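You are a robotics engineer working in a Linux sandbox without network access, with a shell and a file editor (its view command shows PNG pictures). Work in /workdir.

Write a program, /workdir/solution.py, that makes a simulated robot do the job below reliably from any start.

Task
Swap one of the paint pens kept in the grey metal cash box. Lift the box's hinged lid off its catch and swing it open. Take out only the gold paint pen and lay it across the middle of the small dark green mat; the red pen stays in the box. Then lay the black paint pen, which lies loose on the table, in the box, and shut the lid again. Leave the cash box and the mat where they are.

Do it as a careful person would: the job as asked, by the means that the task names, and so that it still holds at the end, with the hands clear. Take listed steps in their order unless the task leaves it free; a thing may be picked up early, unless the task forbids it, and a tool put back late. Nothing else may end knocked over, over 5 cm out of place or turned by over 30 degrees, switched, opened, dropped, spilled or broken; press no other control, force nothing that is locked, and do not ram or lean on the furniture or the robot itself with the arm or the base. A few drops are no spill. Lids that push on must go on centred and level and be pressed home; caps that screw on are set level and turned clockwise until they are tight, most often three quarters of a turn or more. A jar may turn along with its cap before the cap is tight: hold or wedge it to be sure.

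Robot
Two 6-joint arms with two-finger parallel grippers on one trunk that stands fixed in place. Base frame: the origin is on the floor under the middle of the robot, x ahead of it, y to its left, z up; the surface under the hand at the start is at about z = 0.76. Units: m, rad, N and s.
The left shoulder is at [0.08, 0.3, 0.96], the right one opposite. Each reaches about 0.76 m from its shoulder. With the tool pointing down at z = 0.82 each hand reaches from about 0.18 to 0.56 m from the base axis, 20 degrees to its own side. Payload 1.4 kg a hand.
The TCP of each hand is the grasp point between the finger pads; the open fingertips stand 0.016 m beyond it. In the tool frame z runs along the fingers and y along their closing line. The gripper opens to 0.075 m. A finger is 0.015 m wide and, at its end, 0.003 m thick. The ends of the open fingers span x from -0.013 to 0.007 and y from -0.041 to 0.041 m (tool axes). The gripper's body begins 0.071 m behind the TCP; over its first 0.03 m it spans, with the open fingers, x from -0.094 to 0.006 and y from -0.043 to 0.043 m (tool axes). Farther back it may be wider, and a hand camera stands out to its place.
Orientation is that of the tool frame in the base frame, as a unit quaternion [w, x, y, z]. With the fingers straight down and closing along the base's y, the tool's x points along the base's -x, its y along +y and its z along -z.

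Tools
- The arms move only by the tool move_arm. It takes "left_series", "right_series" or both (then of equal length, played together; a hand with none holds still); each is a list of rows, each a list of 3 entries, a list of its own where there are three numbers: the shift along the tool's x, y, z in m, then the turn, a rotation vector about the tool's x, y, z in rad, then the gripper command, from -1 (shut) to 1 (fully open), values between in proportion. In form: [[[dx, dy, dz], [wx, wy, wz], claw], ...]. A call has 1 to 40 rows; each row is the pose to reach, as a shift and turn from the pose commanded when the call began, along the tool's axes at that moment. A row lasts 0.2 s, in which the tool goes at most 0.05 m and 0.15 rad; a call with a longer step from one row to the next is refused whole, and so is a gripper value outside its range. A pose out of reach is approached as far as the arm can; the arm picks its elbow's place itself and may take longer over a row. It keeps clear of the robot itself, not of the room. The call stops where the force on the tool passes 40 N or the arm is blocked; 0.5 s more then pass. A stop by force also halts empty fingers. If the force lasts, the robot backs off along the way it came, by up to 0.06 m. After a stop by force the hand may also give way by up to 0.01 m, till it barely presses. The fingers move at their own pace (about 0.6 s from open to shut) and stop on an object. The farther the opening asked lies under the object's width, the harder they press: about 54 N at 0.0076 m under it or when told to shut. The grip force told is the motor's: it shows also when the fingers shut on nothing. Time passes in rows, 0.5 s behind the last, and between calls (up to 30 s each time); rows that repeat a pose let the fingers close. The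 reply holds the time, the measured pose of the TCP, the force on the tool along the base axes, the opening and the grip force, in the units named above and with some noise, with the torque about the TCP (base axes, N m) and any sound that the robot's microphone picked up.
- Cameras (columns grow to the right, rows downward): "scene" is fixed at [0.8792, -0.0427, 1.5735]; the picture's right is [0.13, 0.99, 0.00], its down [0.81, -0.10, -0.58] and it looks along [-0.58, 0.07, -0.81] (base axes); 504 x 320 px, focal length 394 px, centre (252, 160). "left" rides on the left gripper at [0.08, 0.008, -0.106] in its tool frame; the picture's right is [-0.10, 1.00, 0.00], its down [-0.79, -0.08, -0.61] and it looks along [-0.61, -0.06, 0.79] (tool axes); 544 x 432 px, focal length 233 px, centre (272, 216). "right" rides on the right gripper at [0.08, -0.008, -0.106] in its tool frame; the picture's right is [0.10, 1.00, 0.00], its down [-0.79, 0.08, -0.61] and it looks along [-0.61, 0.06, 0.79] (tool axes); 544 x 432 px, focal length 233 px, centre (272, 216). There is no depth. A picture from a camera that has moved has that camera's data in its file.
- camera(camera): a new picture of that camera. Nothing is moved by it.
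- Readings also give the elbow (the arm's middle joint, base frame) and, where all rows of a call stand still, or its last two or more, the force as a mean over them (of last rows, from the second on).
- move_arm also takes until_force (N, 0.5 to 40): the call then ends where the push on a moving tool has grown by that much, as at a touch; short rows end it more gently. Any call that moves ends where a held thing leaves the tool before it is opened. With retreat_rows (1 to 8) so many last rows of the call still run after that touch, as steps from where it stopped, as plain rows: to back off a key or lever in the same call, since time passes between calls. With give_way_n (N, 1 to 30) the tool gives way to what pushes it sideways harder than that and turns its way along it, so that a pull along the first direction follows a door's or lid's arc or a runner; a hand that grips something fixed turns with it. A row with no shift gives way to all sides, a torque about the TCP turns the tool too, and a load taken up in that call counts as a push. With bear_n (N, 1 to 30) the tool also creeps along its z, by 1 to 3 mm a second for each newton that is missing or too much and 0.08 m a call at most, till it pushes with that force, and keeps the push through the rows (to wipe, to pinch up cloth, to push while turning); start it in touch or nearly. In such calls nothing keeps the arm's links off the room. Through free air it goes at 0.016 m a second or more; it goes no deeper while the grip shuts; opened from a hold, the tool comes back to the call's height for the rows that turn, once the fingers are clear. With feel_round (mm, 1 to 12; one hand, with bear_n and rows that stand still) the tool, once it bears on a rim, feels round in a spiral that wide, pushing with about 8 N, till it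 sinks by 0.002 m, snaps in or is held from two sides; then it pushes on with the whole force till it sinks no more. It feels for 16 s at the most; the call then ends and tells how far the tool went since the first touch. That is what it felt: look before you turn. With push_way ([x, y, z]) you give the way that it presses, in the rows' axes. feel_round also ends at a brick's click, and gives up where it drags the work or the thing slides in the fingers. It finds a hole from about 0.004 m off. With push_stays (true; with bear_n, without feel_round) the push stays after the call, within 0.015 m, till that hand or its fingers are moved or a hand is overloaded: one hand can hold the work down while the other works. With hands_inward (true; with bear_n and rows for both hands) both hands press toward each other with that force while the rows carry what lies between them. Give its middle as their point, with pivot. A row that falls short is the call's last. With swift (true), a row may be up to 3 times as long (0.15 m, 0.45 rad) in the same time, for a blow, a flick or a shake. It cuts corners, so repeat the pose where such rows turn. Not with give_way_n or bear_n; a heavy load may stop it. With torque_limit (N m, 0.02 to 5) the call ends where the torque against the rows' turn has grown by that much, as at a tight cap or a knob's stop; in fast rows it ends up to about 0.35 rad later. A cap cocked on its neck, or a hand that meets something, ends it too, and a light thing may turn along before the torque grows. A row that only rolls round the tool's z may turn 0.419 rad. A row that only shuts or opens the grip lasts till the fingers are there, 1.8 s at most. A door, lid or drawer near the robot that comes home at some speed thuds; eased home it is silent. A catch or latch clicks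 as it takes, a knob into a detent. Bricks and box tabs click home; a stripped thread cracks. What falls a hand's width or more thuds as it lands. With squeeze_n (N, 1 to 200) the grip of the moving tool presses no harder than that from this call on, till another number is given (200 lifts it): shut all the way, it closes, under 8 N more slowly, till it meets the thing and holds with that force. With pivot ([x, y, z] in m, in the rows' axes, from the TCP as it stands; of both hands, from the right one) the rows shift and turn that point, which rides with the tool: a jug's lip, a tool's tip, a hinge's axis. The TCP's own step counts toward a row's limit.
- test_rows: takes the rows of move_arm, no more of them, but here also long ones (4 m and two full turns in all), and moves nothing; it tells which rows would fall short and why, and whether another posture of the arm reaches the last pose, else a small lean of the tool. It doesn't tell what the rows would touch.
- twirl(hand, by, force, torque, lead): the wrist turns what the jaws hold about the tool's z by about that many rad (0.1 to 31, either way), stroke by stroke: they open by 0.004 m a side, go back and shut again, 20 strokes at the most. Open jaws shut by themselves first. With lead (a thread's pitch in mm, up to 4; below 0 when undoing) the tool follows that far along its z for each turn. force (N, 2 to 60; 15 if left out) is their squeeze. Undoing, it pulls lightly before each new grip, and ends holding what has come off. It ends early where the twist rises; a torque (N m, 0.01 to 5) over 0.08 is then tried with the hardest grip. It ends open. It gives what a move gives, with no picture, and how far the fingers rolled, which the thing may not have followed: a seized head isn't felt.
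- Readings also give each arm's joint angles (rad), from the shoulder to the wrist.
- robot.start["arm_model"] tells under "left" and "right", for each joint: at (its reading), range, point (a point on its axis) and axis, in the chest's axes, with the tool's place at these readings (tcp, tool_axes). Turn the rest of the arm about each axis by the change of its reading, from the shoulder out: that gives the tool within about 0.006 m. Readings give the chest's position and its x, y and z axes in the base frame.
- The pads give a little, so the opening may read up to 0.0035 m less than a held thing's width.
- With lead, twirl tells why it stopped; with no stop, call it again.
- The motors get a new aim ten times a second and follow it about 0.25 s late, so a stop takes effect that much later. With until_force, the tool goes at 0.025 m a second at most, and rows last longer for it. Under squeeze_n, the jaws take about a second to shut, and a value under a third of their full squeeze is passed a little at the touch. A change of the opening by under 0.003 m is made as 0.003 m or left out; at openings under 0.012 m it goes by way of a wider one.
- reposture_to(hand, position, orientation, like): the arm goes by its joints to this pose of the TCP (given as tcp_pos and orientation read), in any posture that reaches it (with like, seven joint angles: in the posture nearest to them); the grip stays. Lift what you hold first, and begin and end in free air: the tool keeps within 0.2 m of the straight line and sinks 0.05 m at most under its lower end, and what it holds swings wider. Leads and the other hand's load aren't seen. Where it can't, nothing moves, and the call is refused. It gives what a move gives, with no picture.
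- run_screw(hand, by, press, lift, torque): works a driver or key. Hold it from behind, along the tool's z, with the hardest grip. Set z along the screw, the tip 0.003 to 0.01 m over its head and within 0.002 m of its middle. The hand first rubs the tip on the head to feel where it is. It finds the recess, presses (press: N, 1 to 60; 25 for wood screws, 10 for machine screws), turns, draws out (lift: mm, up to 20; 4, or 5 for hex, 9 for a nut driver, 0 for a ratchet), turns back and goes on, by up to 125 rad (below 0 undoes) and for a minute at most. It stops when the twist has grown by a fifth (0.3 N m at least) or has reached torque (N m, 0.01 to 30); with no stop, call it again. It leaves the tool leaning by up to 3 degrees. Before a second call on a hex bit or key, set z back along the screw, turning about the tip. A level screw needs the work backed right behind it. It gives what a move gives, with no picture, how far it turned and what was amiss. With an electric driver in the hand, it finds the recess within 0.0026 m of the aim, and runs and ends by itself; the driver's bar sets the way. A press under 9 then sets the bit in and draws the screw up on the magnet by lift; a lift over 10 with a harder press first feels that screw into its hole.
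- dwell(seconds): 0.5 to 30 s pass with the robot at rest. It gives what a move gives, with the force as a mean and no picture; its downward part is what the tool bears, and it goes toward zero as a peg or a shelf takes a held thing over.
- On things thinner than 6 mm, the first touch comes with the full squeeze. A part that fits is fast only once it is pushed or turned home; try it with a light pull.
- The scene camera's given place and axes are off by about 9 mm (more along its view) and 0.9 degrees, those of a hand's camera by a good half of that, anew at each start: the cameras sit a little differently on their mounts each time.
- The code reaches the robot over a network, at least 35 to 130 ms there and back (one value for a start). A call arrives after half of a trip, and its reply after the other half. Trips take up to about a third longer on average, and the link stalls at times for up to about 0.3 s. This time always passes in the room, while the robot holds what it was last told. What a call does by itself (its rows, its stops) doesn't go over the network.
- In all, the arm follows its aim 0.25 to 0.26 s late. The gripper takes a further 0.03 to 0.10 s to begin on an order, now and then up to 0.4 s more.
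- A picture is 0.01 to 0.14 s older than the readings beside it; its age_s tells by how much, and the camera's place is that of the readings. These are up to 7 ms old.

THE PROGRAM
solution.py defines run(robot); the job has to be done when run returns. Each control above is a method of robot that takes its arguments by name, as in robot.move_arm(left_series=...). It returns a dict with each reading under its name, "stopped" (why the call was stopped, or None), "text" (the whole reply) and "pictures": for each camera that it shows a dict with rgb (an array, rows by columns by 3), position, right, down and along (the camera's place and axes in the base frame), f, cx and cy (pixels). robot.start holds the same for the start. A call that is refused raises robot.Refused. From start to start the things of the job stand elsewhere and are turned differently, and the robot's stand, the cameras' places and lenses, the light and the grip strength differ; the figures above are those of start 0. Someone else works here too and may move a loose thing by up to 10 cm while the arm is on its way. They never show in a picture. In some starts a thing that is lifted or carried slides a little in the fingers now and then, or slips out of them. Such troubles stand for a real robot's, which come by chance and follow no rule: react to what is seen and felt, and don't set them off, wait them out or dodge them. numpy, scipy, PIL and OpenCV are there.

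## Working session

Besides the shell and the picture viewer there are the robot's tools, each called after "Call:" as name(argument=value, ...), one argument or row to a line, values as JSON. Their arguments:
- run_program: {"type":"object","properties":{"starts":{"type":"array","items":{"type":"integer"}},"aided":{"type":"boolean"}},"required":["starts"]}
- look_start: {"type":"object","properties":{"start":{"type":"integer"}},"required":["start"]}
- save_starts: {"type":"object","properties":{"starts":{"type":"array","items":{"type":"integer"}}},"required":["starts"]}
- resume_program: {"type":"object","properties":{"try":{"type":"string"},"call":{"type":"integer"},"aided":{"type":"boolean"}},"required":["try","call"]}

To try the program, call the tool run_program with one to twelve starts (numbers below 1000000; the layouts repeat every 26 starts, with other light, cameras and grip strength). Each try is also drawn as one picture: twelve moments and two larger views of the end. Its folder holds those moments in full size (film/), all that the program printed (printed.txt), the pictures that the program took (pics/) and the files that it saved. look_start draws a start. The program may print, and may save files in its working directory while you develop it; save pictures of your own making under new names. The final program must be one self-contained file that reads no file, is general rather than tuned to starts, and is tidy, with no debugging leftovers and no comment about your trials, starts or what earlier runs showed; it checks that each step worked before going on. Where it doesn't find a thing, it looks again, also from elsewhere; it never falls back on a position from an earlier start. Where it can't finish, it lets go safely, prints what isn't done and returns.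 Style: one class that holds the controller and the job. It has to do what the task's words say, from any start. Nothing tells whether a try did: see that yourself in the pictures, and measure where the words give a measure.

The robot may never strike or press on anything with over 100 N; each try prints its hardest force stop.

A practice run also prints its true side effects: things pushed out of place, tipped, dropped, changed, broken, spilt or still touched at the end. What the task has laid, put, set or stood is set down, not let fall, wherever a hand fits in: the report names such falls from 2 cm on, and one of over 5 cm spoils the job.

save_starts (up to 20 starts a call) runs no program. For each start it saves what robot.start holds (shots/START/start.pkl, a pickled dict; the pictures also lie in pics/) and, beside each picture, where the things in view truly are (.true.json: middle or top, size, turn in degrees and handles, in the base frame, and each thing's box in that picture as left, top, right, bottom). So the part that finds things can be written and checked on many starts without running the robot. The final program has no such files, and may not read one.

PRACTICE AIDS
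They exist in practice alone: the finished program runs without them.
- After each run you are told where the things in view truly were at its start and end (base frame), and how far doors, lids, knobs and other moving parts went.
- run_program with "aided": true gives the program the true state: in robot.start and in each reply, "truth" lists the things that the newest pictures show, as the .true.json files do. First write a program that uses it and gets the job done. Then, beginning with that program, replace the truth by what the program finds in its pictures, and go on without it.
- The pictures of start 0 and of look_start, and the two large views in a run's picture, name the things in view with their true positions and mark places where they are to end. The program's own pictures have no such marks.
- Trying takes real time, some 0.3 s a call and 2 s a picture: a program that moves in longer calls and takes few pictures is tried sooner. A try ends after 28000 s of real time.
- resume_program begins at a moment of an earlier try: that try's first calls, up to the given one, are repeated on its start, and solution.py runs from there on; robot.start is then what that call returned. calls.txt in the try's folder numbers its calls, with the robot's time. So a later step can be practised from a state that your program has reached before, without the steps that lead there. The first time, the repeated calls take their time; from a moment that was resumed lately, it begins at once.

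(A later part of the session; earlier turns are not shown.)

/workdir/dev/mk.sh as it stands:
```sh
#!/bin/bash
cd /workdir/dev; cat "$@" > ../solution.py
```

Call:
run_program(
  starts=[10,5],
  aided=true,
)

```text
start 10: the program crashed; ended at 58 s after 46 calls; force stops 0; side effects: none; picture: runs/035_start10/film.png
truly, at the start (base frame, m): cash box lid middle [0.47, 0.048, 0.836], turned to -0.0 degrees (shut 0.0, open 105.0); small craft mat middle [0.414, -0.207, 0.761], turned -32.0 degrees; paint pen middle [0.336, -0.13, 0.766], turned -90.0 degrees; paint pen cap middle [0.283, -0.131, 0.766], turned -90.0 degrees; tape backing middle [0.574, -0.186, 0.76], its own corners [[0.61, -0.166, 0.76], [0.536, -0.17, 0.76], [0.538, -0.206, 0.76], [0.613, -0.202, 0.76]], 100% lying open; tape backing middle [0.627, -0.293, 0.76], its own corners [[0.63, -0.266, 0.76], [0.603, -0.28, 0.76], [0.624, -0.319, 0.76], [0.651, -0.305, 0.76]], 100% lying open; 50 dollar hang tag middle [0.402, 0.537, 0.76], turned -177.0 degrees; 35 dollar hang tag middle [0.345, 0.537, 0.76], turned 180.0 degrees; cash box middle [0.47, 0.05, 0.786], turned 0.0 degrees; packed bath pouf middle [0.646, 0.467, 0.815], turned -86.0 degrees; fern gift bow middle [0.653, 0.441, 0.986], turned -88.0 degrees; fern gift bag middle [0.686, 0.451, 0.861]; bottle cap middle [0.694, 0.484, 0.914], turned -83.0 degrees; shower gel bottle middle [0.694, 0.484, 0.837], turned -83.0 degrees; cellophane sleeve middle [0.724, -0.212, 0.76], its own corners [[0.84, -0.197, 0.76], [0.672, -0.108, 0.76], [0.608, -0.227, 0.76], [0.776, -0.316, 0.76]], 100% lying open; tape roll middle [0.661, -0.08, 0.769], turned -90.0 degrees
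truly, at the end (base frame, m): cash box lid middle [0.467, 0.06, 0.836], turned to -0.0 degrees (shut 0.0, open 105.0); small craft mat middle [0.414, -0.207, 0.761], turned -32.0 degrees; cash box middle [0.467, 0.062, 0.786], turned -4.0 degrees; tape backing middle [0.574, -0.186, 0.76], its own corners [[0.61, -0.166, 0.76], [0.536, -0.17, 0.76], [0.538, -0.206, 0.76], [0.613, -0.202, 0.76]], 100% lying open; paint pen cap middle [0.283, -0.131, 0.766], turned -90.0 degrees; tape roll middle [0.661, -0.08, 0.769], turned -90.0 degrees; 25 dollar price card middle [0.7, -0.023, 0.761], its own corners [[0.693, 0.027, 0.76], [0.66, -0.055, 0.76], [0.707, -0.074, 0.76], [0.741, 0.008, 0.76]], 100% lying open; 35 dollar price card middle [0.705, -0.028, 0.762], its own corners [[0.693, 0.021, 0.761], [0.669, -0.064, 0.761], [0.718, -0.078, 0.76], [0.742, 0.007, 0.761]], 100% lying open; 50 dollar price card middle [0.71, -0.034, 0.762], its own corners [[0.694, 0.015, 0.762], [0.676, -0.072, 0.761], [0.726, -0.082, 0.76], [0.744, 0.005, 0.761]], 100% lying open; leaflet middle [0.726, -0.196, 0.761], its own corners [[0.816, -0.177, 0.76], [0.678, -0.118, 0.76], [0.637, -0.215, 0.76], [0.774, -0.274, 0.76]], 100% lying open; leaflet middle [0.728, -0.2, 0.762], its own corners [[0.819, -0.189, 0.761], [0.687, -0.118, 0.761], [0.637, -0.211, 0.761], [0.769, -0.282, 0.761]], 100% lying open; cellophane sleeve middle [0.724, -0.212, 0.76], its own corners [[0.84, -0.197, 0.76], [0.672, -0.108, 0.76], [0.608, -0.227, 0.76], [0.776, -0.316, 0.76]], 100% lying open; curling ribbon coil middle [0.732, 0.088, 0.772]; curling ribbon middle [0.735, 0.085, 0.763]; curling ribbon coil middle [0.776, 0.007, 0.779]; body mist bottle middle [0.7, 0.409, 0.855], turned -85.0 degrees
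truly, parts that move: cash box lid turns from 0 (shut) to 105 (open) degrees: -0 at the start, -0 to 78 on the way, -0 at the end
 [-10.9 -79.7  58.4] [ 1.3 17.1  0.6] L [-7. 88. 50.] [ -1. -15.  -3.] lid 0.5 box [1. 1.] -1.0 0
21.9 clamp 15.0 3 22 R [-10.5 -78.3  58.4] [ 2.  17.5 -0.1] L [-7. 88. 50.] [ -1. -15.  -3.] lid 1.5 box [1. 1.] -1.0 0
23.1 clamp 12.8 3 30 R [-11.2 -69.8  62.8] [ 0.9 11.6  1.9] L [-6. 88. 50.] [ -1. -12.  -3.] lid 6.3 box [1. 0.] -1.0 0
24.3 clamp 5.2 4.5 30 R [ -8.4 -70.7  73.4] [0.5 3.4 3.3] L [-8. 90. 48.] [-1. -4. -1.] lid 10.0 box [ 1. -1.] -1.0 0
25.2 clamp 2.0 4.5 30 R [ -6.9 -70.6  83.6] [-0.2 -0.5  3. ] L [-8. 91. 48.] [-1. -2. -0.] lid 13.4 box [ 2. -1.] -1.0 0
26.4 clamp 2.0 2.5 25 R [ -9.2 -70.1  82.1] [0.2 2.4 1.4] L [-8. 91. 48.] [-1. -2. -1.] lid 12.7 box [ 2. -1.] -1.0 0
28.2 clamp 1.5 2.5 5 R [-10.6 -65.8  80.7] [0.2 1.7 3.3] L [-9. 91. 48.] [-0. -1. -0.] lid 10.2 box [ 2. -1.] -1.0 0
angle 9.898179914721695
34.7 above R [-10.6 -65.4  81.2] [0.3 1.7 3.1] L [ -1.  11. 122.] [ 1. -0. -1.] lid 10.4 box [ 2. -1.] -1.0 0
36.3 down R [-10.3 -65.5  79.9] [0.2 1.6 3.4] L [ -4.   9. 100.] [ 2. -1. -4.] lid 9.9 box [ 2. -1.] -1.0 0
39.5 grip 0.0077 R [-10.7 -65.4  79.3] [0.4 1.7 3.4] L [-2.  7. 99.] [ 1. -1. -3.] lid 9.7 box [ 3. -1.] -2.0 0
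40.4 swing 14.898179914721695 R [-11.  -64.2  82.9] [0.8 2.  2.4] L [  1.  11. 102.] [-1.  1.  5.] lid 10.9 box [4. 0.] -3.0 0
47.8 swing 92 R [  -8.4 -143.7   69.3] [-0.1 -0.6  0.9] L [  4. 118. 144.] [-3.  2. -0.] lid 78.0 box [-3. 12.] -4.0 0
49.2 let go R [  -8.3 -143.7   69.4] [-0.1 -0.6  0.9] L [  1. 118. 143.] [-1.  1.  0.] lid 77.8 box [-3. 12.] -4.0 0
50.7 swing 106 R [  -8.6 -143.6   69.7] [-0.1 -0.6  0.9] L [ -1. 138. 129.] [-1.  1. -0.] lid 77.8 box [-3. 12.] -4.0 0
51.9 open R [  -8.6 -143.6   69.8] [-0.1 -0.6  0.9] L [  0. 162. 125.] [-1.  1. -1.] lid 77.8 box [-3. 12.] -4.0 0
55.1 swing 88 R [  -8.5 -143.7   69.9] [-0.3 -0.7  0.8] L [ -2. 112. 138.] [ 0. -0. -0.] lid 65.7 box [-3. 12.] -4.0 0
    57.8 ['heard: click']
57.8 grip 0.0 R [  -8.4 -143.7   70. ] [-0.2 -0.6  0.8] L [ -2. 112. 139.] [ 1. -1.  0.] lid -0.0 box [-3. 12.] -4.0 0
Traceback (most recent call last):
  File "solution.py", line 392, in run
    c.shut_lid()
    ~~~~~~~~~~^^
  File "solution.py", line 343, in shut_lid
    raise Unfinished("the lid's handle was missed")
<run_path>.Unfinished: the lid's handle was missed

start 5: the program crashed; ended at 61 s after 45 calls; force stops 0; side effects: none; picture: runs/035_start5/film.png
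truly, at the start (base frame, m): cash box lid middle [0.52, 0.098, 0.836], turned to -0.0 degrees (shut 0.0, open 105.0); small craft mat middle [0.488, -0.258, 0.761], turned 159.0 degrees; paint pen middle [0.386, -0.08, 0.766], turned -90.0 degrees; paint pen cap middle [0.333, -0.081, 0.766], turned -90.0 degrees; cash box middle [0.52, 0.1, 0.786], turned 0.0 degrees; tape backing middle [0.624, -0.136, 0.76], its own corners [[0.66, -0.116, 0.76], [0.586, -0.12, 0.76], [0.588, -0.156, 0.76], [0.663, -0.152, 0.76]], 100% lying open; tape backing middle [0.677, -0.243, 0.76], its own corners [[0.68, -0.216, 0.76], [0.653, -0.23, 0.76], [0.674, -0.269, 0.76], [0.701, -0.255, 0.76]], 100% lying open; 35 dollar hang tag middle [0.395, 0.587, 0.76], turned 180.0 degrees; 50 dollar hang tag middle [0.452, 0.587, 0.76], turned -177.0 degrees; ribbon offcut middle [0.69, -0.367, 0.762]; water glass middle [0.35, -0.633, 0.813], turned -90.0 degrees; paper scrap middle [0.683, -0.502, 0.761], its own corners [[0.729, -0.466, 0.76], [0.624, -0.5, 0.76], [0.636, -0.538, 0.76], [0.741, -0.504, 0.76]], 100% lying open; packed bath pouf middle [0.696, 0.517, 0.815], turned -86.0 degrees; body mist bottle middle [0.75, 0.459, 0.855], turned -85.0 degrees; fern gift bag middle [0.736, 0.501, 0.861]; soap box middle [0.715, -0.556, 0.79], turned -164.0 degrees
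truly, at the end (base frame, m): cash box lid middle [0.525, 0.112, 0.836], turned to -0.0 degrees (shut 0.0, open 105.0); small craft mat middle [0.488, -0.258, 0.761], turned 159.0 degrees; paint pen middle [0.386, -0.08, 0.766], turned -90.0 degrees; cash box middle [0.525, 0.115, 0.786], turned 0.0 degrees; paint pen cap middle [0.488, 0.113, 0.77], turned -90.0 degrees; paint pen middle [0.541, 0.114, 0.77], turned -90.0 degrees; tape backing middle [0.624, -0.136, 0.76], its own corners [[0.66, -0.116, 0.76], [0.586, -0.12, 0.76], [0.588, -0.156, 0.76], [0.663, -0.152, 0.76]], 100% lying open; tape roll middle [0.711, -0.03, 0.769], turned -90.0 degrees; 25 dollar price card middle [0.75, 0.027, 0.761], its own corners [[0.743, 0.077, 0.76], [0.71, -0.005, 0.76], [0.757, -0.024, 0.76], [0.791, 0.058, 0.76]], 100% lying open; tape backing middle [0.677, -0.243, 0.76], its own corners [[0.68, -0.216, 0.76], [0.653, -0.23, 0.76], [0.674, -0.269, 0.76], [0.701, -0.255, 0.76]], 100% lying open; 35 dollar price card middle [0.755, 0.022, 0.762], its own corners [[0.743, 0.071, 0.761], [0.719, -0.014, 0.761], [0.768, -0.028, 0.76], [0.792, 0.057, 0.761]], 100% lying open; 50 dollar price card middle [0.76, 0.016, 0.762], its own corners [[0.744, 0.065, 0.762], [0.726, -0.022, 0.761], [0.776, -0.032, 0.76], [0.794, 0.055, 0.761]], 100% lying open; leaflet middle [0.776, -0.146, 0.761], its own corners [[0.866, -0.127, 0.76], [0.728, -0.068, 0.76], [0.687, -0.165, 0.76], [0.824, -0.224, 0.76]], 100% lying open; leaflet middle [0.778, -0.15, 0.762], its own corners [[0.869, -0.139, 0.761], [0.737, -0.068, 0.761], [0.687, -0.161, 0.761], [0.819, -0.232, 0.761]], 100% lying open; cellophane sleeve middle [0.774, -0.162, 0.76], its own corners [[0.89, -0.147, 0.76], [0.722, -0.058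, 0.76], [0.658, -0.177, 0.76], [0.826, -0.266, 0.76]], 100% lying open; curling ribbon middle [0.785, 0.135, 0.763]
truly, parts that move: cash box lid turns from 0 (shut) to 105 (open) degrees: -0 at the start, -0 to 76.4 on the way, -0 at the end
2 -69.4  63. ] [ 1.8 14.7 -0.3] L [-13.  85.  33.] [ -0. -13.   0.] lid 1.7 box [2. 3.] 0.0 0
22.8 clamp 10.5 3 36 R [ -1.1 -69.4  64.3] [ 1.4 11.8  0.4] L [-12.  86.  33.] [ -0. -11.   0.] lid 2.2 box [3. 4.] 1.0 0
23.9 clamp 8.2 3 41 R [  0.8 -70.1  64.7] [-0.8  7.7  2.7] L [-12.  87.  34.] [ 0. -9.  1.] lid 2.5 box [4. 4.] 1.0 0
24.9 clamp 5.2 4.5 41 R [  1.6 -71.   73.7] [-2.3  3.7  5.1] L [-13.  89.  34.] [ 0. -6.  1.] lid 5.4 box [4. 4.] 1.0 0
26.0 clamp 2.0 4.5 41 R [  1.9 -70.8  84.8] [-2.3  0.5  4.6] L [-10.  90.  37.] [-0. -3.  1.] lid 9.2 box [4. 4.] 1.0 0
27.9 clamp 2.0 2.5 25 R [ -0.6 -70.   80.8] [-0.8  3.4  2.1] L [-10.  90.  37.] [-0. -3.  1.] lid 8.3 box [4. 4.] 1.0 0
29.7 clamp 1.5 2.5 5 R [ -5.8 -58.   85.1] [-0.2  1.9  2.8] L [-11.  90.  38.] [ 0. -3.  1.] lid 11.0 box [4. 5.] 1.0 0
angle 11.844198998944469
36.2 above R [ -5.8 -57.4  85.7] [-0.1  1.8  2.7] L [  0.  14. 125.] [ 1. -0. -2.] lid 11.2 box [4. 5.] 1.0 0
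37.8 down R [ -5.6 -57.5  85.3] [-0.2  1.7  2.9] L [ -4.  11. 105.] [ 3. -2. -6.] lid 11.1 box [4. 5.] 1.0 0
41.0 grip 0.0078 R [ -5.5 -57.4  84.3] [-0.2  1.7  3. ] L [ -3.   8. 106.] [ 2. -1. -5.] lid 10.7 box [5. 6.] 1.0 0
42.5 swing 16.84419899894447 R [ -5.4 -56.4  87. ] [-0.4  1.4  1.8] L [ -0.  13. 109.] [0. 0. 3.] lid 11.6 box [6. 6.] 0.0 0
49.9 swing 92 R [  -7.6 -143.3   67.8] [-0.8 -1.   0.2] L [ -5. 114. 147.] [ 0.  1. -1.] lid 76.4 box [ 5. 14.] 0.0 0
52.1 let go R [  -7.7 -143.3   67.9] [-0.8 -1.   0.2] L [ -5. 113. 149.] [ 0.  1. -1.] lid 75.3 box [ 5. 14.] 0.0 0
53.6 swing 106 R [  -7.7 -143.4   68. ] [-0.8 -1.   0.2] L [ -0. 138. 132.] [-1.  1. -1.] lid 75.3 box [ 5. 14.] 0.0 0
54.8 open R [  -7.7 -143.4   68. ] [-0.8 -1.   0.2] L [  1. 162. 124.] [-1.  1. -1.] lid 75.3 box [ 5. 14.] 0.0 0
58.0 swing 88 R [  -7.7 -143.5   68.1] [-0.8 -0.9  0.2] L [ -2. 113. 134.] [ 1. -1.  1.] lid 70.2 box [ 5. 14.] 0.0 0
    60.5 ['heard: click']
60.5 grip 0.0 R [  -7.7 -143.5   68.2] [-0.7 -0.9  0.2] L [ -2. 112. 134.] [ 1. -1.  0.] lid -0.0 box [ 5. 15.] 0.0 0
Traceback (most recent call last):
  File "solution.py", line 392, in run
    c.shut_lid()
    ~~~~~~~~~~^^
  File "solution.py", line 343, in shut_lid
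    raise Unfinished("the lid's handle was missed")
<run_path>.Unfinished: the lid's handle was missed
```

```bash
cd /workdir; ls; ls src runs | tail -80; cat src/mk.sh; cat src/00_head.py src/10_motion.py
```

```text
__pycache__
dev
mont.py
pics
runs
shots
solution.py
src
start0
tab.py
z.py
runs:
002_start1
004_start10
005_start10
006_start10
007_start10
008_start10
009_start10
010_start20
011_start10
012_start10
013_start10
014_start10
015_start13
016_start10
017_start20
018_start0
018_start13
018_start23
018_start3
019_start10
020_start10
021_start10
022_start10
023_start10
024_start13
025_start13
026_start10
027_start0
027_start10
028_start0
028_start10
029_start0
029_start10
030_start0
030_start10
030_start3
031_start10
031_start3
031_start5
031_start8
032_start10
033_start10
034_start10
034_start5
035_start10
035_start5

src:
00_head.py
10_motion.py
30_catch.py
40_lid.py
dev.py
mk.sh
off.py
t1.py
t2.py
t3.py
t4.py
#!/bin/bash
cd /workdir/src; cat [0-9][0-9]_*.py dev.py "$@" > ../solution.py; python -m py_compile ../solution.py
"""Swap the gold paint pen in the cash box for the black one on the table."""
import cv2
import numpy as np
from scipy.optimize import least_squares
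from scipy.spatial.transform import Rotation

HANDS = ("left", "right")
JOINTS = [0, 1, 3, 4, 5, 6]                               # the readings that are real joints
STIFFNESS = np.array([80.0, 80, 80, 10, 10, 10])          # N m / rad
FRICTION = np.array([0.4, 1.0, 1.1, 0.13, 0.1, 0.1])      # N m
UP = np.array([0.0, 0.0, 1.0])
DOWN = np.diag([-1.0, 1.0, -1.0])
TIP = np.array([-0.003, 0.0, 0.016])                      # between the fingertips, tool frame
HEEL = np.array([0.004, -0.0375, 0.016])                  # corner of the right hand's lower finger
TABLE = 0.76
WALL = 0.084                                              # the cash box's half width
HINGE = np.array([0.0, 0.086, 0.054])                     # in the box's frame
LEVER_X = -0.008                                          # where along the lip the finger levers
WRIST_SWING = 84                                          # degrees that the left wrist can follow the lid


def turn(axis, degrees):
    return Rotation.from_euler(axis, degrees, degrees=True).as_matrix()


def rotvec(matrix):
    return Rotation.from_matrix(matrix).as_rotvec()


def rotmat(vector):
    return Rotation.from_rotvec(vector).as_matrix()


def pointing(azimuth, tilt, roll=0.0):
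    """Fingers down, tilted toward the azimuth, then rolled about the base's x."""
    return turn("x", roll) @ turn("z", azimuth) @ turn("y", -tilt) @ DOWN


def placed(point, axes, offset=TIP):
    """The TCP pose that puts a point of the tool at a point of the room."""
    return np.asarray(point, float) - axes @ offset, axes


class Unfinished(Exception):
    """A step that cannot be completed."""


class PenSwap:
    def __init__(self, robot):
        self.robot = robot
        self.now = robot.start
        self.model = robot.start["arm_model"]
        self.aim = {hand: self.pose(hand) for hand in HANDS}
        self.claw = {hand: 1.0 for hand in HANDS}

    # ------------------------------------------------------------------ kinematics

    def pose(self, hand):
        w, x, y, z = self.now[hand + "_orientation"]
        return np.array(self.now[hand + "_tcp_pos"]), Rotation.from_quat([x, y, z, w]).as_matrix()

    def point(self, hand, offset=TIP):
        position, axes = self.pose(hand)
        return position + axes @ offset

    def angles(self, hand):
        return np.array(self.now[hand + "_joint angles"])

    def gap(self, hand):
        return self.now[hand + "_finger_gap"]

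    def forward(self, hand, angles):
        """TCP position, tool axes and Jacobian at these joint angles."""
        arm = self.model[hand]
        axes, shift, lines = np.eye(3), np.zeros(3), []
        for j in JOINTS:
            axis, centre = np.array(arm["axis"][j]), np.array(arm["point"][j])
            axis /= np.linalg.norm(axis)
            lines.append((axes @ axis, axes @ centre + shift))
            step = rotmat(axis * (angles[j] - arm["at"][j]))
            shift, axes = shift + axes @ (centre - step @ centre), axes @ step
        tcp = axes @ arm["tcp"] + shift
        jacobian = np.array([np.r_[np.cross(a, tcp - c), a] for a, c in lines]).T
        return tcp + self.now["chest position"], axes @ np.transpose(arm["tool_axes"]), jacobian

    def inverse(self, hand, pose, seed=None):
        """Joint angles for a pose and their least distance from a limit (-1 if out of reach)."""
        angles = self.angles(hand) if seed is None else np.array(seed, float)
        low, high = np.transpose(self.model[hand]["range"])
        for _ in range(40):
            position, axes, jacobian = self.forward(hand, angles)
            error = np.r_[pose[0] - position, rotvec(pose[1] @ axes.T)]
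            if np.abs(error).max() < 2e-4:
                return angles, np.minimum(angles - low, high - angles)[JOINTS].min()
            step = np.linalg.solve(jacobian.T @ jacobian + 1e-4 * np.eye(6), jacobian.T @ error)
            angles[JOINTS] += step * min(1.0, 0.4 / np.abs(step).max())
            angles = np.clip(angles, low, high)
        return angles, -1.0

    def pushing(self, hand, point, axes, force, offset=TIP):
        """The command under which the soft arm pushes with this force at this point."""
        position = placed(point, axes, offset)[0]
        angles = self.inverse(hand, (position, axes))[0]
        before, before_axes, jacobian = self.forward(hand, angles)
        angles[JOINTS] += jacobian.T @ np.r_[force, np.cross(axes @ offset, force)] / STIFFNESS
        after, after_axes, _ = self.forward(hand, angles)
        return position + after - before, after_axes @ before_axes.T @ axes

    def push_of(self, hand, offset=TIP):
        """The force that the tool exerts, from how far the joints trail their command."""
        (position, axes), (aim, aim_axes) = self.pose(hand), self.aim[hand]
        angles = self.angles(hand)
        here, here_axes, jacobian = self.forward(hand, angles)
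        aimed = self.inverse(hand, (here + aim - position, aim_axes @ axes.T @ here_axes))[0]
        levers = jacobian[:3].T + np.cross(jacobian[3:].T, axes @ offset)
        torques = STIFFNESS * (aimed - angles)[JOINTS]
        return np.linalg.lstsq(levers / FRICTION[:, None], torques / FRICTION, rcond=None)[0]

    # ------------------------------------------------------------------ motion

    def play(self, paths, **options):
        """Run lists of poses; false if the robot stopped or cut the call short."""
        for first in range(0, max(map(len, paths.values())), 40):
            series = {}
            for hand, path in paths.items():
                origin, axes = self.aim[hand]
                series[hand + "_series"] = [
                    [(axes.T @ (p - origin)).tolist(), rotvec(axes.T @ r).tolist(), self.claw[hand]]
                    for p, r in path[first:first + 40]]
            self.now = self.robot.move_arm(**series, **options)
            cut = self.now["stopped"] or any(
                words in self.now["text"] for words in ("out of reach", "would meet"))
            for hand, path in paths.items():
                self.aim[hand] = self.pose(hand) if cut else path[first:first + 40][-1]
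            if cut:
                return False
        return True

    def glide(self, goals, step=0.04, swing=0.13, hold=0, **options):
        """Move the commands of one hand or both along straight lines."""
        moves = {hand: (np.asarray(p) - self.aim[hand][0], rotvec(self.aim[hand][1].T @ r))
                 for hand, (p, r) in goals.items()}
        rows = max(int(max(np.linalg.norm(d) / step, np.linalg.norm(w) / swing)) + 1
                   for d, w in moves.values())
        shares = [(i + 1) / rows for i in range(rows)] + [1.0] * hold
        return self.play({hand: [(self.aim[hand][0] + s * d, self.aim[hand][1] @ rotmat(s * w))
                                 for s in shares] for hand, (d, w) in moves.items()}, **options)

    def travel(self, goals, seeds=None):
        """Move through free air with all joints turning evenly, which keeps them in range."""
        ends = {}
        for hand, goal in goals.items():
            start = self.inverse(hand, self.aim[hand])[0]
            end, margin = self.inverse(hand, goal, (seeds or {}).get(hand, start))
            if margin < 0:
                raise Unfinished(f"a pose is out of the {hand} arm's reach")
            ends[hand] = start, end
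        rows = 1
        while True:
            paths = {hand: [self.forward(hand, a + (b - a) * i / rows)[:2] for i in range(rows + 1)]
                     for hand, (a, b) in ends.items()}
            worst = max(max(np.linalg.norm(q - p) / 0.045, np.linalg.norm(rotvec(r.T @ s)) / 0.14)
                        for path in paths.values() for (p, r), (q, s) in zip(path, path[1:]))
            if worst <= 1:
                return self.play({hand: path[1:] for hand, path in paths.items()})
            rows = max(rows + 1, int(rows * worst))

    def settle(self, goals, tolerance=0.0015, rounds=4, **options):
        """Glide to poses in free air and take up what the joints' friction leaves over."""
        self.glide(goals, **options)
        for _ in range(rounds):
            nudges = {}
            for hand, (goal, goal_axes) in goals.items():
                (position, axes), (aim, aim_axes) = self.pose(hand), self.aim[hand]
                if tolerance < np.linalg.norm(goal - position) < 0.025:
                    nudges[hand] = (aim + 0.8 * (goal - position),
                                    rotmat(0.8 * rotvec(goal_axes @ axes.T)) @ aim_axes)
            if not nudges:
                break
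            self.glide(nudges)

    def set_gap(self, hand, gap, **options):
        self.claw[hand] = float(np.clip(gap / 0.0375 - 1, -1, 1))
        self.play({hand: [self.aim[hand]] * 3}, **options)

    def picture(self, camera):
        return self.robot.camera(camera=camera)["pictures"][camera]
```

```bash
cd /workdir; cat src/30_catch.py src/40_lid.py src/dev.py src/t4.py src/off.py
```

```text
    # ------------------------------------------------------------------ the catch

    def on_box(self, x, y, z):
        """A point given in the box's frame: x along it, y from the lock to the hinge, z up."""
        return self.box_centre + self.box_axes @ [x, y, z]

    def in_box(self, point):
        return self.box_axes.T @ (point - self.box_centre)

    def blade(self, roll):
        """Right hand facing the lock, one edge of its lower finger raised by roll degrees."""
        roll, pitch, skew = np.radians([roll, 15 + 0.45 * roll, 11])
        edge = np.array([np.sqrt(np.cos(roll) ** 2 - np.sin(skew) ** 2), -np.sin(skew), np.sin(roll)])
        azimuth = np.arctan2(edge[1], edge[0]) + np.arccos(np.tan(pitch) * edge[2] / np.hypot(*edge[:2]))
        along = np.cos(pitch) * np.array([np.cos(azimuth), np.sin(azimuth), -np.tan(pitch)])
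        return self.box_axes @ np.array([-edge, np.cross(along, -edge), along]).T

    def backing(self):
        """Left hand behind the box, both open fingers facing its rear wall."""
        return self.box_axes @ pointing(90, -54)

    def clamp(self, squeeze, lift, roll):
        """Squeeze the box between the two hands; gives both contact points in the box's frame."""
        self.glide({"right": self.pushing("right", self.on_box(*self.front), self.blade(roll),
                                          self.box_axes @ [0, squeeze, lift], HEEL),
                    "left": self.pushing("left", self.on_box(*self.rear), self.backing(),
                                         self.box_axes @ [0, -squeeze, -0.14 * squeeze])},
                   step=0.012, swing=0.07)
        front, rear = self.in_box(self.point("right", HEEL)), self.in_box(self.point("left"))
        self.note(f"clamp {squeeze:.1f} {lift} {roll}")
        return front, rear

    def close_in(self):
        """Bring the hands to either side of the box, the right finger below the lid's lip."""
        def both(clearance, height):
            return {"right": placed(self.on_box(LEVER_X, -WALL - clearance, height), self.blade(0), HEEL),
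                    "left": placed(self.on_box(LEVER_X, WALL + clearance, height + 0.008), self.backing())}

        self.travel(both(0.06, 0.10), {"right": [0.2, 0.8, 0, 1.9, -0.5, 0.5, 0.8],
                                       "left": [0, 1, 0, 1.4, 1, 0.7, 1.4]})
        self.glide(both(0.04, 0.04))
        self.settle(both(0.022, 0.04), 0.003)
        self.front = np.array([LEVER_X, -WALL - 0.022, 0.04])
        self.rear = np.array([LEVER_X, WALL + 0.022, 0.048])

    def touch_walls(self):
        """Creep in from both sides, too lightly to slide the box, until both hands touch it."""
        for squeeze in (2.8, 5.0):
            for _ in range(12):
                front, rear = self.clamp(squeeze, 0, 0)
                moved = max(front[1] - self.front[1], self.rear[1] - rear[1])
                self.front[1], self.rear[1] = front[1], rear[1]
                if moved < 0.001:
                    break

    def seat_finger(self):
        """Raise the right finger, just off the wall, until the lip stops it."""
        wall = self.front[1]
        self.front[1] = wall - 0.004
        self.clamp(0, 0, 0)
        for _ in range(8):
            front, _ = self.clamp(0, 4.5, 0)
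            risen, self.front[2] = front[2] - self.front[2], front[2]
            if risen < 0.001:
                break
        self.front[1] = wall

    def lever_catch(self, squeeze):
        """Roll the finger between the wall's top edge and the lip; true if the lid then lifts."""
        wall, back, seat = self.front[1], self.rear[1], self.front[2]
        for share in (0.5, 1.0):
            front, rear = self.clamp(share * squeeze, 3.5, 0)
            flex = (front[1] - self.front[1] + self.rear[1] - rear[1]) / 2
            self.front[1] += flex
            self.rear[1] -= flex
        pressed = front[1]
        for roll, share in ((12, 1.0), (22, 1.0), (30, 0.85), (36, 0.7), (41, 0.55)):
            front, _ = self.clamp(share * squeeze, 3, roll)
            if abs(front[2] - seat - 0.002) > 0.009 or front[1] > pressed + 0.008:
                break
        self.front[1:], self.rear[1] = (wall, max(front[2], seat)), back
        front, _ = self.clamp(0.35 * squeeze, 4.5, roll)
        for _ in range(5):
            self.front[2] = front[2]
            front, _ = self.clamp(2.0, 4.5, roll)
            if front[2] > seat + 0.02:
                return True
        self.front[2] = 0.04
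        self.clamp(0, 0, roll)
        self.clamp(0, 0, 0)
        return False

    def release_catch(self):
        """Lift the lid off its catch and prop it on the right finger; gives the lid's angle."""
        self.close_in()
        for squeeze in (15, 20, 25, 25):
            self.touch_walls()
            self.seat_finger()
            wall, seat = self.front[1:]
            if self.lever_catch(squeeze):
                self.front[1:] = wall + 0.012, seat + 0.018
                self.clamp(2.0, 2.5, 25)
                self.front[1:] = wall + 0.018, seat + 0.022
                front, _ = self.clamp(1.5, 2.5, 5)
                return np.degrees((front[2] - seat + 0.007) / 0.172)
        raise Unfinished("the lid does not come off its catch")

    # ------------------------------------------------------------------ the lid

    def at_handle(self, angle, away=0.0, press=0.0, carry=False):
        """The left hand's command at the lid's handle, with the lid open by angle degrees."""
        swing = turn("x", -angle)
        point = self.on_box(*(HINGE + swing @ (self.handle + [0, 0, away])))
        axes = self.box_axes @ turn("x", -min(angle, WRIST_SWING)) @ pointing(0, 35)
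        weight = 3.3 * np.cos(np.radians(angle + 12)) if carry else 0.0
        return self.pushing("left", point, axes, self.box_axes @ swing @ [0, 0, weight - press])

    def swing_lid(self, start, end, **how):
        angles = np.linspace(start, end, int(abs(end - start) / 3) + 2)[1:]
        done = self.play({"left": [self.at_handle(angle, **how) for angle in angles]})
        self.note(f"swing {end}")
        return done

    def grip_handle(self):
        self.set_gap("left", 0.0, squeeze_n=25)
        self.note(f"grip {self.gap('left')}")
        return 0.004 < self.gap("left") < 0.012

    def open_lid(self, angle):
        """Take the propped lid by its handle, swing it up and ease it back onto its stop."""
        self.handle = np.array([0.0, -HINGE[1], 0.031])
        self.claw["left"] = 0.2
        self.glide({"left": placed(self.on_box(0, WALL + 0.03, 0.15), self.backing())})
        self.travel({"left": self.at_handle(angle, 0.06)})
        self.settle({"left": self.at_handle(angle, 0.025)}, 0.002)
        self.note("above")
        self.glide({"left": self.at_handle(angle, -0.002, 2.0)}, step=0.01, hold=1)
        self.note("down")
        if not self.grip_handle():
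            raise Unfinished("the lid's handle was missed")
        self.swing_lid(angle, angle + 5, carry=True)
        out = self.on_box(LEVER_X, -WALL - 0.06, self.front[2] - 0.004)
        self.glide({"right": placed(out, self.blade(5), HEEL)}, step=0.02)
        self.swing_lid(angle + 5, 92, carry=True)
        self.set_gap("left", 0.035)
        self.note("let go")
        self.swing_lid(92, 106)
        self.glide({"left": self.at_handle(106, 0.025)}, step=0.01)
        self.note("open")

    def shut_lid(self):
        self.glide({"left": self.at_handle(104)}, step=0.01)
        self.swing_lid(104, 88, press=1.0)
        if not self.grip_handle():
            raise Unfinished("the lid's handle was missed")
        self.swing_lid(88, 10, carry=True)
        self.swing_lid(10, 0, carry=True)
        self.glide({"left": self.at_handle(0, 0, 8.0)}, step=0.005, hold=2)
        self.note("pressed")
        self.glide({"left": self.at_handle(0)})
        self.set_gap("left", 0.04)
        self.glide({"left": self.at_handle(0, 0.07)})
        self.note("shut")


import pickle, base64
np.set_printoptions(precision=4, suppress=True, linewidth=170)
class Dev(PenSwap):
    def __init__(self, robot, state=None):
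        if state:
            self.__dict__.update(pickle.loads(base64.b64decode(state))); self.robot=robot; self.now={**self.now,**robot.start}
        else:
            super().__init__(robot); self.calls=0; self.seen={}
        self.states={}; self.remember(robot.start)
    def remember(self,r):
        t=r.get('truth') or []
        if isinstance(t,dict): t=t['things']
        self.last=[x for x in t if 'centre' in x]
    def truth(self,name): return [x for x in self.last if x['name']==name]
    def save(self):
        d={k:v for k,v in self.__dict__.items() if k not in('robot','states')}; d['now']={k:v for k,v in self.now.items() if k not in('pictures',)}
        self.states[self.now['clock']]=pickle.dumps(d); pickle.dump(self.states,open('states.pkl','wb'))
    def play(self,paths,**o):
        ok=super().play(paths,**o); self.remember(self.now); self.save()
        extra=[l for l in self.now['text'].split('\n') if not l.startswith(('clock','left_','right_','chest','left joints','right joints'))]
        if extra: print('   ',self.now['clock'],[e[:150] for e in extra])
        return ok
    def picture(self,cam):
        r=self.robot.camera(camera=cam); self.remember(r); pic=r['pictures'][cam]; self.calls+=1
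        d={k:v for k,v in {**self.now,**r}.items() if k!='pictures'}; d['pic']=dict(pic); d['box']=(getattr(self,'box_centre',None),getattr(self,'box_axes',None))
        pickle.dump(d,open(f'{self.calls:02d}_{cam}.pkl','wb')); return pic
    def state(self):
        l=self.truth('cash box lid'); b=self.truth('cash box')
        if not(l and b): return ''
        return f"lid {l[0]['now']} box {((np.array(b[0]['centre'][:2])-self.box_centre[:2])*1000).round(0)} {b[0]['yaw']} {b[0]['tilt']}"
    def note(self,tag):
        print(f"{self.now['clock']:.1f}",tag,'R',(self.in_box(self.point('right',HEEL))*1000).round(1),self.push_of('right',HEEL).round(1),'L',(self.in_box(self.point('left'))*1000).round(0),self.push_of('left').round(0),self.state())
    def true_box(self):
        b=self.truth('cash box')[0]; self.box_centre=np.r_[b['centre'][:2],TABLE]; self.box_axes=turn('z',b['yaw'])
def run(robot):
    c=Dev(robot); c.true_box(); c.picture('scene')
    a=c.release_catch(); print('angle',a)
    c.open_lid(a); c.picture('scene'); c.picture('right'); c.picture('left')
    c.shut_lid()
import sys,pickle,glob,numpy as np
def source():
    src=''.join(open(f).read() for f in sorted(glob.glob('/workdir/src/[0-9][0-9]_*.py')))+open('/workdir/src/dev.py').read()
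    g={}; exec(compile(src,'sol','exec'),g); return g
G=source(); globals().update({k:v for k,v in G.items() if not k.startswith('__')})
def states(run):
    S=pickle.load(open(f'/workdir/runs/{run}/states.pkl','rb')); out={}
    for t,b in S.items():
        c=Dev.__new__(Dev); c.__dict__.update(pickle.loads(b)); out[t]=c
    return out
```

```bash
cd /workdir; tail -40 runs/035_start10/printed.txt | cut -c1-220; ls runs/035_start10 runs/035_start10/film; cat runs/035_start10/calls.txt | tail -40; cat shots/10/pics/*scene.true.json
```

```text
11.4 clamp 5.0 0 0 R [-13.6 -82.7  44.9] [ 1.   5.5 -0.7] L [-10.  92.  45.] [-0. -5. -1.] lid -0.0 box [0. 0.] 0.0 0
12.2 clamp 5.0 0 0 R [-13.6 -82.7  44.8] [ 1.2  6.1 -0.8] L [-10.  92.  45.] [ 0. -5. -1.] lid -0.0 box [0. 0.] 0.0 0
13.2 clamp 0.0 0 0 R [-10.6 -85.7  43.7] [ 0.4  0.  -0.6] L [-9. 93. 44.] [ 0. -0. -0.] lid -0.0 box [0. 0.] 0.0 0
14.1 clamp 0.0 4.5 0 R [ -9.8 -85.1  47.1] [ 0.3 -0.   2.8] L [-9. 93. 45.] [-0. -0. -0.] lid -0.0 box [0. 0.] 0.0 0
14.9 clamp 0.0 4.5 0 R [ -9.4 -85.3  49.3] [ 0.  -0.2  2.7] L [-9. 93. 45.] [-0. -0. -0.] lid -0.0 box [0. 0.] 0.0 0
15.7 clamp 0.0 4.5 0 R [ -9.1 -85.2  52.9] [ 0.2 -0.1  2.9] L [-9. 93. 45.] [-0. -0. -0.] lid -0.0 box [0. 0.] 0.0 0
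16.4 clamp 0.0 4.5 0 R [ -7.8 -85.5  57.2] [0.1 0.1 2.8] L [-9. 93. 45.] [-0. -0. -0.] lid 0.0 box [0. 0.] 0.0 0
17.2 clamp 0.0 4.5 0 R [ -7.6 -85.6  58. ] [-0.1 -0.1  3.3] L [-9. 93. 45.] [-0. -0. -0.] lid 0.0 box [0. 0.] 0.0 0
18.4 clamp 7.5 3.5 0 R [ -9.7 -83.1  57.9] [0.7 8.5 3. ] L [-10.  91.  47.] [-0. -7. -1.] lid 0.0 box [0. 0.] 0.0 0
19.4 clamp 15.0 3.5 0 R [-11.1 -81.2  58.5] [ 0.8 15.4  3.1] L [-8. 89. 50.] [ -1. -14.  -3.] lid 0.0 box [1. 1.] -1.0 0
20.8 clamp 15.0 3 12 R [-10.9 -79.7  58.4] [ 1.3 17.1  0.6] L [-7. 88. 50.] [ -1. -15.  -3.] lid 0.5 box [1. 1.] -1.0 0
21.9 clamp 15.0 3 22 R [-10.5 -78.3  58.4] [ 2.  17.5 -0.1] L [-7. 88. 50.] [ -1. -15.  -3.] lid 1.5 box [1. 1.] -1.0 0
23.1 clamp 12.8 3 30 R [-11.2 -69.8  62.8] [ 0.9 11.6  1.9] L [-6. 88. 50.] [ -1. -12.  -3.] lid 6.3 box [1. 0.] -1.0 0
24.3 clamp 5.2 4.5 30 R [ -8.4 -70.7  73.4] [0.5 3.4 3.3] L [-8. 90. 48.] [-1. -4. -1.] lid 10.0 box [ 1. -1.] -1.0 0
25.2 clamp 2.0 4.5 30 R [ -6.9 -70.6  83.6] [-0.2 -0.5  3. ] L [-8. 91. 48.] [-1. -2. -0.] lid 13.4 box [ 2. -1.] -1.0 0
26.4 clamp 2.0 2.5 25 R [ -9.2 -70.1  82.1] [0.2 2.4 1.4] L [-8. 91. 48.] [-1. -2. -1.] lid 12.7 box [ 2. -1.] -1.0 0
28.2 clamp 1.5 2.5 5 R [-10.6 -65.8  80.7] [0.2 1.7 3.3] L [-9. 91. 48.] [-0. -1. -0.] lid 10.2 box [ 2. -1.] -1.0 0
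angle 9.898179914721695
34.7 above R [-10.6 -65.4  81.2] [0.3 1.7 3.1] L [ -1.  11. 122.] [ 1. -0. -1.] lid 10.4 box [ 2. -1.] -1.0 0
36.3 down R [-10.3 -65.5  79.9] [0.2 1.6 3.4] L [ -4.   9. 100.] [ 2. -1. -4.] lid 9.9 box [ 2. -1.] -1.0 0
39.5 grip 0.0077 R [-10.7 -65.4  79.3] [0.4 1.7 3.4] L [-2.  7. 99.] [ 1. -1. -3.] lid 9.7 box [ 3. -1.] -2.0 0
40.4 swing 14.898179914721695 R [-11.  -64.2  82.9] [0.8 2.  2.4] L [  1.  11. 102.] [-1.  1.  5.] lid 10.9 box [4. 0.] -3.0 0
47.8 swing 92 R [  -8.4 -143.7   69.3] [-0.1 -0.6  0.9] L [  4. 118. 144.] [-3.  2. -0.] lid 78.0 box [-3. 12.] -4.0 0
49.2 let go R [  -8.3 -143.7   69.4] [-0.1 -0.6  0.9] L [  1. 118. 143.] [-1.  1.  0.] lid 77.8 box [-3. 12.] -4.0 0
50.7 swing 106 R [  -8.6 -143.6   69.7] [-0.1 -0.6  0.9] L [ -1. 138. 129.] [-1.  1. -0.] lid 77.8 box [-3. 12.] -4.0 0
51.9 open R [  -8.6 -143.6   69.8] [-0.1 -0.6  0.9] L [  0. 162. 125.] [-1.  1. -1.] lid 77.8 box [-3. 12.] -4.0 0
55.1 swing 88 R [  -8.5 -143.7   69.9] [-0.3 -0.7  0.8] L [ -2. 112. 138.] [ 0. -0. -0.] lid 65.7 box [-3. 12.] -4.0 0
    57.8 ['heard: click']
57.8 grip 0.0 R [  -8.4 -143.7   70. ] [-0.2 -0.6  0.8] L [ -2. 112. 139.] [ 1. -1.  0.] lid -0.0 box [-3. 12.] -4.0 0
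Traceback (most recent call last):
  File "solution.py", line 392, in run
    c.shut_lid()
    ~~~~~~~~~~^^
  File "solution.py", line 343, in shut_lid
    raise Unfinished("the lid's handle was missed")
<run_path>.Unfinished: the lid's handle was missed
runs/035_start10:
01_scene.pkl
02_scene.pkl
03_right.pkl
04_left.pkl
calls.txt
film
film.png
pics
printed.txt
solution.py
states.pkl

runs/035_start10/film:
00_0s.png
01_0s.png
02_5s.png
03_11s.png
04_16s.png
05_22s.png
06_34s.png
07_39s.png
08_48s.png
09_52s.png
10_58s.png
11_58s.png
7 7.6 s move_arm
8 8.4 s move_arm
9 9.2 s move_arm
10 9.9 s move_arm
11 10.7 s move_arm
12 11.4 s move_arm
13 12.2 s move_arm
14 13.2 s move_arm
15 14.1 s move_arm
16 14.9 s move_arm
17 15.7 s move_arm
18 16.4 s move_arm
19 17.2 s move_arm
20 18.4 s move_arm
21 19.4 s move_arm
22 20.8 s move_arm
23 21.9 s move_arm
24 23.1 s move_arm
25 24.3 s move_arm
26 25.2 s move_arm
27 26.4 s move_arm
28 28.2 s move_arm
29 29.3 s move_arm
30 33.1 s move_arm
31 34.0 s move_arm
32 34.7 s move_arm
33 36.3 s move_arm
34 39.5 s move_arm
35 40.4 s move_arm
36 42.0 s move_arm
37 47.8 s move_arm
38 49.2 s move_arm
39 50.7 s move_arm
40 51.9 s move_arm
41 52.0 s camera
42 52.0 s camera
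43 52.0 s camera
44 53.2 s move_arm
45 55.1 s move_arm
46 57.8 s move_arm
{"time_s": 0.0, "things": [{"name": "cash box lid", "centre": [0.47, 0.048, 0.836], "handles": [[0.47, -0.037, 0.82]], "moves": "turns", "axis": [-1.0, 0.0, 0.0], "pivot": [0.47, 0.136, 0.814], "now": -0.0, "shut_open": [0.0, 105.0], "box": [255, 165, 361, 281]}, {"name": "small craft mat", "centre": [0.414, -0.207, 0.761], "size": [0.08, 0.05, 0.003], "yaw": -32.0, "tilt": 0, "foot_top_z": [0.76, 0.763], "box": [162, 207, 200, 244]}, {"name": "paint pen", "centre": [0.336, -0.13, 0.766], "size": [0.011, 0.011, 0.128], "yaw": -90.0, "tilt": 90, "foot_top_z": [0.76, 0.772], "box": [210, 180, 217, 215]}, {"name": "paint pen cap", "centre": [0.283, -0.131, 0.766], "size": [0.014, 0.013, 0.043], "yaw": -90.0, "tilt": 90, "foot_top_z": [0.76, 0.773], "box": [208, 167, 215, 181]}, {"name": "tape backing", "centre": [0.574, -0.186, 0.76], "corners": [[0.613, -0.202, 0.76], [0.61, -0.166, 0.76], [0.536, -0.17, 0.76], [0.538, -0.206, 0.76]], "top_z": 0.76, "own_corners": [[0.61, -0.166, 0.76], [0.536, -0.17, 0.76], [0.538, -0.206, 0.76], [0.613, -0.202, 0.76]], "lies_open": 1.0, "box": [183, 274, 205, 314]}, {"name": "tape backing", "centre": [0.627, -0.293, 0.76], "corners": [[0.651, -0.305, 0.76], [0.63, -0.266, 0.76], [0.603, -0.28, 0.76], [0.624, -0.319, 0.76]], "top_z": 0.761, "own_corners": [[0.63, -0.266, 0.76], [0.603, -0.28, 0.76], [0.624, -0.319, 0.76], [0.651, -0.305, 0.76]], "lies_open": 1.0}, {"name": "50 dollar hang tag", "centre": [0.402, 0.537, 0.76], "size": [0.04, 0.001, 0.094], "yaw": -177.0, "tilt": 90, "foot_top_z": [0.76, 0.761], "box": [469, 178, 504, 196]}, {"name": "35 dollar hang tag", "centre": [0.345, 0.537, 0.76], "size": [0.04, 0.001, 0.094], "yaw": 180.0, "tilt": 90, "foot_top_z":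 [0.76, 0.761], "box": [464, 161, 500, 177]}, {"name": "cash box", "centre": [0.47, 0.05, 0.786], "size": [0.25, 0.168, 0.053], "yaw": 0.0, "tilt": 0, "foot_top_z": [0.76, 0.813], "box": [255, 183, 359, 289]}, {"name": "packed bath pouf", "centre": [0.646, 0.467, 0.815], "size": [0.09, 0.047, 0.11], "yaw": -86.0, "tilt": 0, "foot_top_z": [0.76, 0.87]}, {"name": "fern gift bow", "centre": [0.653, 0.441, 0.986], "size": [0.092, 0.06, 0.13], "yaw": -88.0, "tilt": 2, "foot_top_z": [0.92, 1.052]}, {"name": "fern gift bag", "centre": [0.686, 0.451, 0.861], "corners": [[0.725, 0.388, 0.787], [0.715, 0.517, 0.76], [0.625, 0.505, 0.841], [0.673, 0.384, 0.76]], "top_z": 0.977, "box": [494, 288, 504, 320]}, {"name": "bottle cap", "centre": [0.694, 0.484, 0.914], "size": [0.036, 0.036, 0.033], "yaw": -83.0, "tilt": 0, "foot_top_z": [0.898, 0.931]}, {"name": "shower gel bottle", "centre": [0.694, 0.484, 0.837], "size": [0.066, 0.045, 0.154], "yaw": -83.0, "tilt": 0, "foot_top_z": [0.76, 0.914]}, {"name": "cellophane sleeve", "centre": [0.724, -0.212, 0.76], "corners": [[0.84, -0.197, 0.76], [0.672, -0.108, 0.76], [0.608, -0.227, 0.76], [0.776, -0.316, 0.76]], "top_z": 0.76, "own_corners": [[0.84, -0.197, 0.76], [0.672, -0.108, 0.76], [0.608, -0.227, 0.76], [0.776, -0.316, 0.76]], "lies_open": 1.0, "box": [169, 314, 187, 320]}, {"name": "tape roll", "centre": [0.661, -0.08, 0.769], "size": [0.043, 0.043, 0.019], "yaw": -90.0, "tilt": 0, "foot_top_z": [0.76, 0.779], "box": [246, 316, 262, 320]}]}
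```

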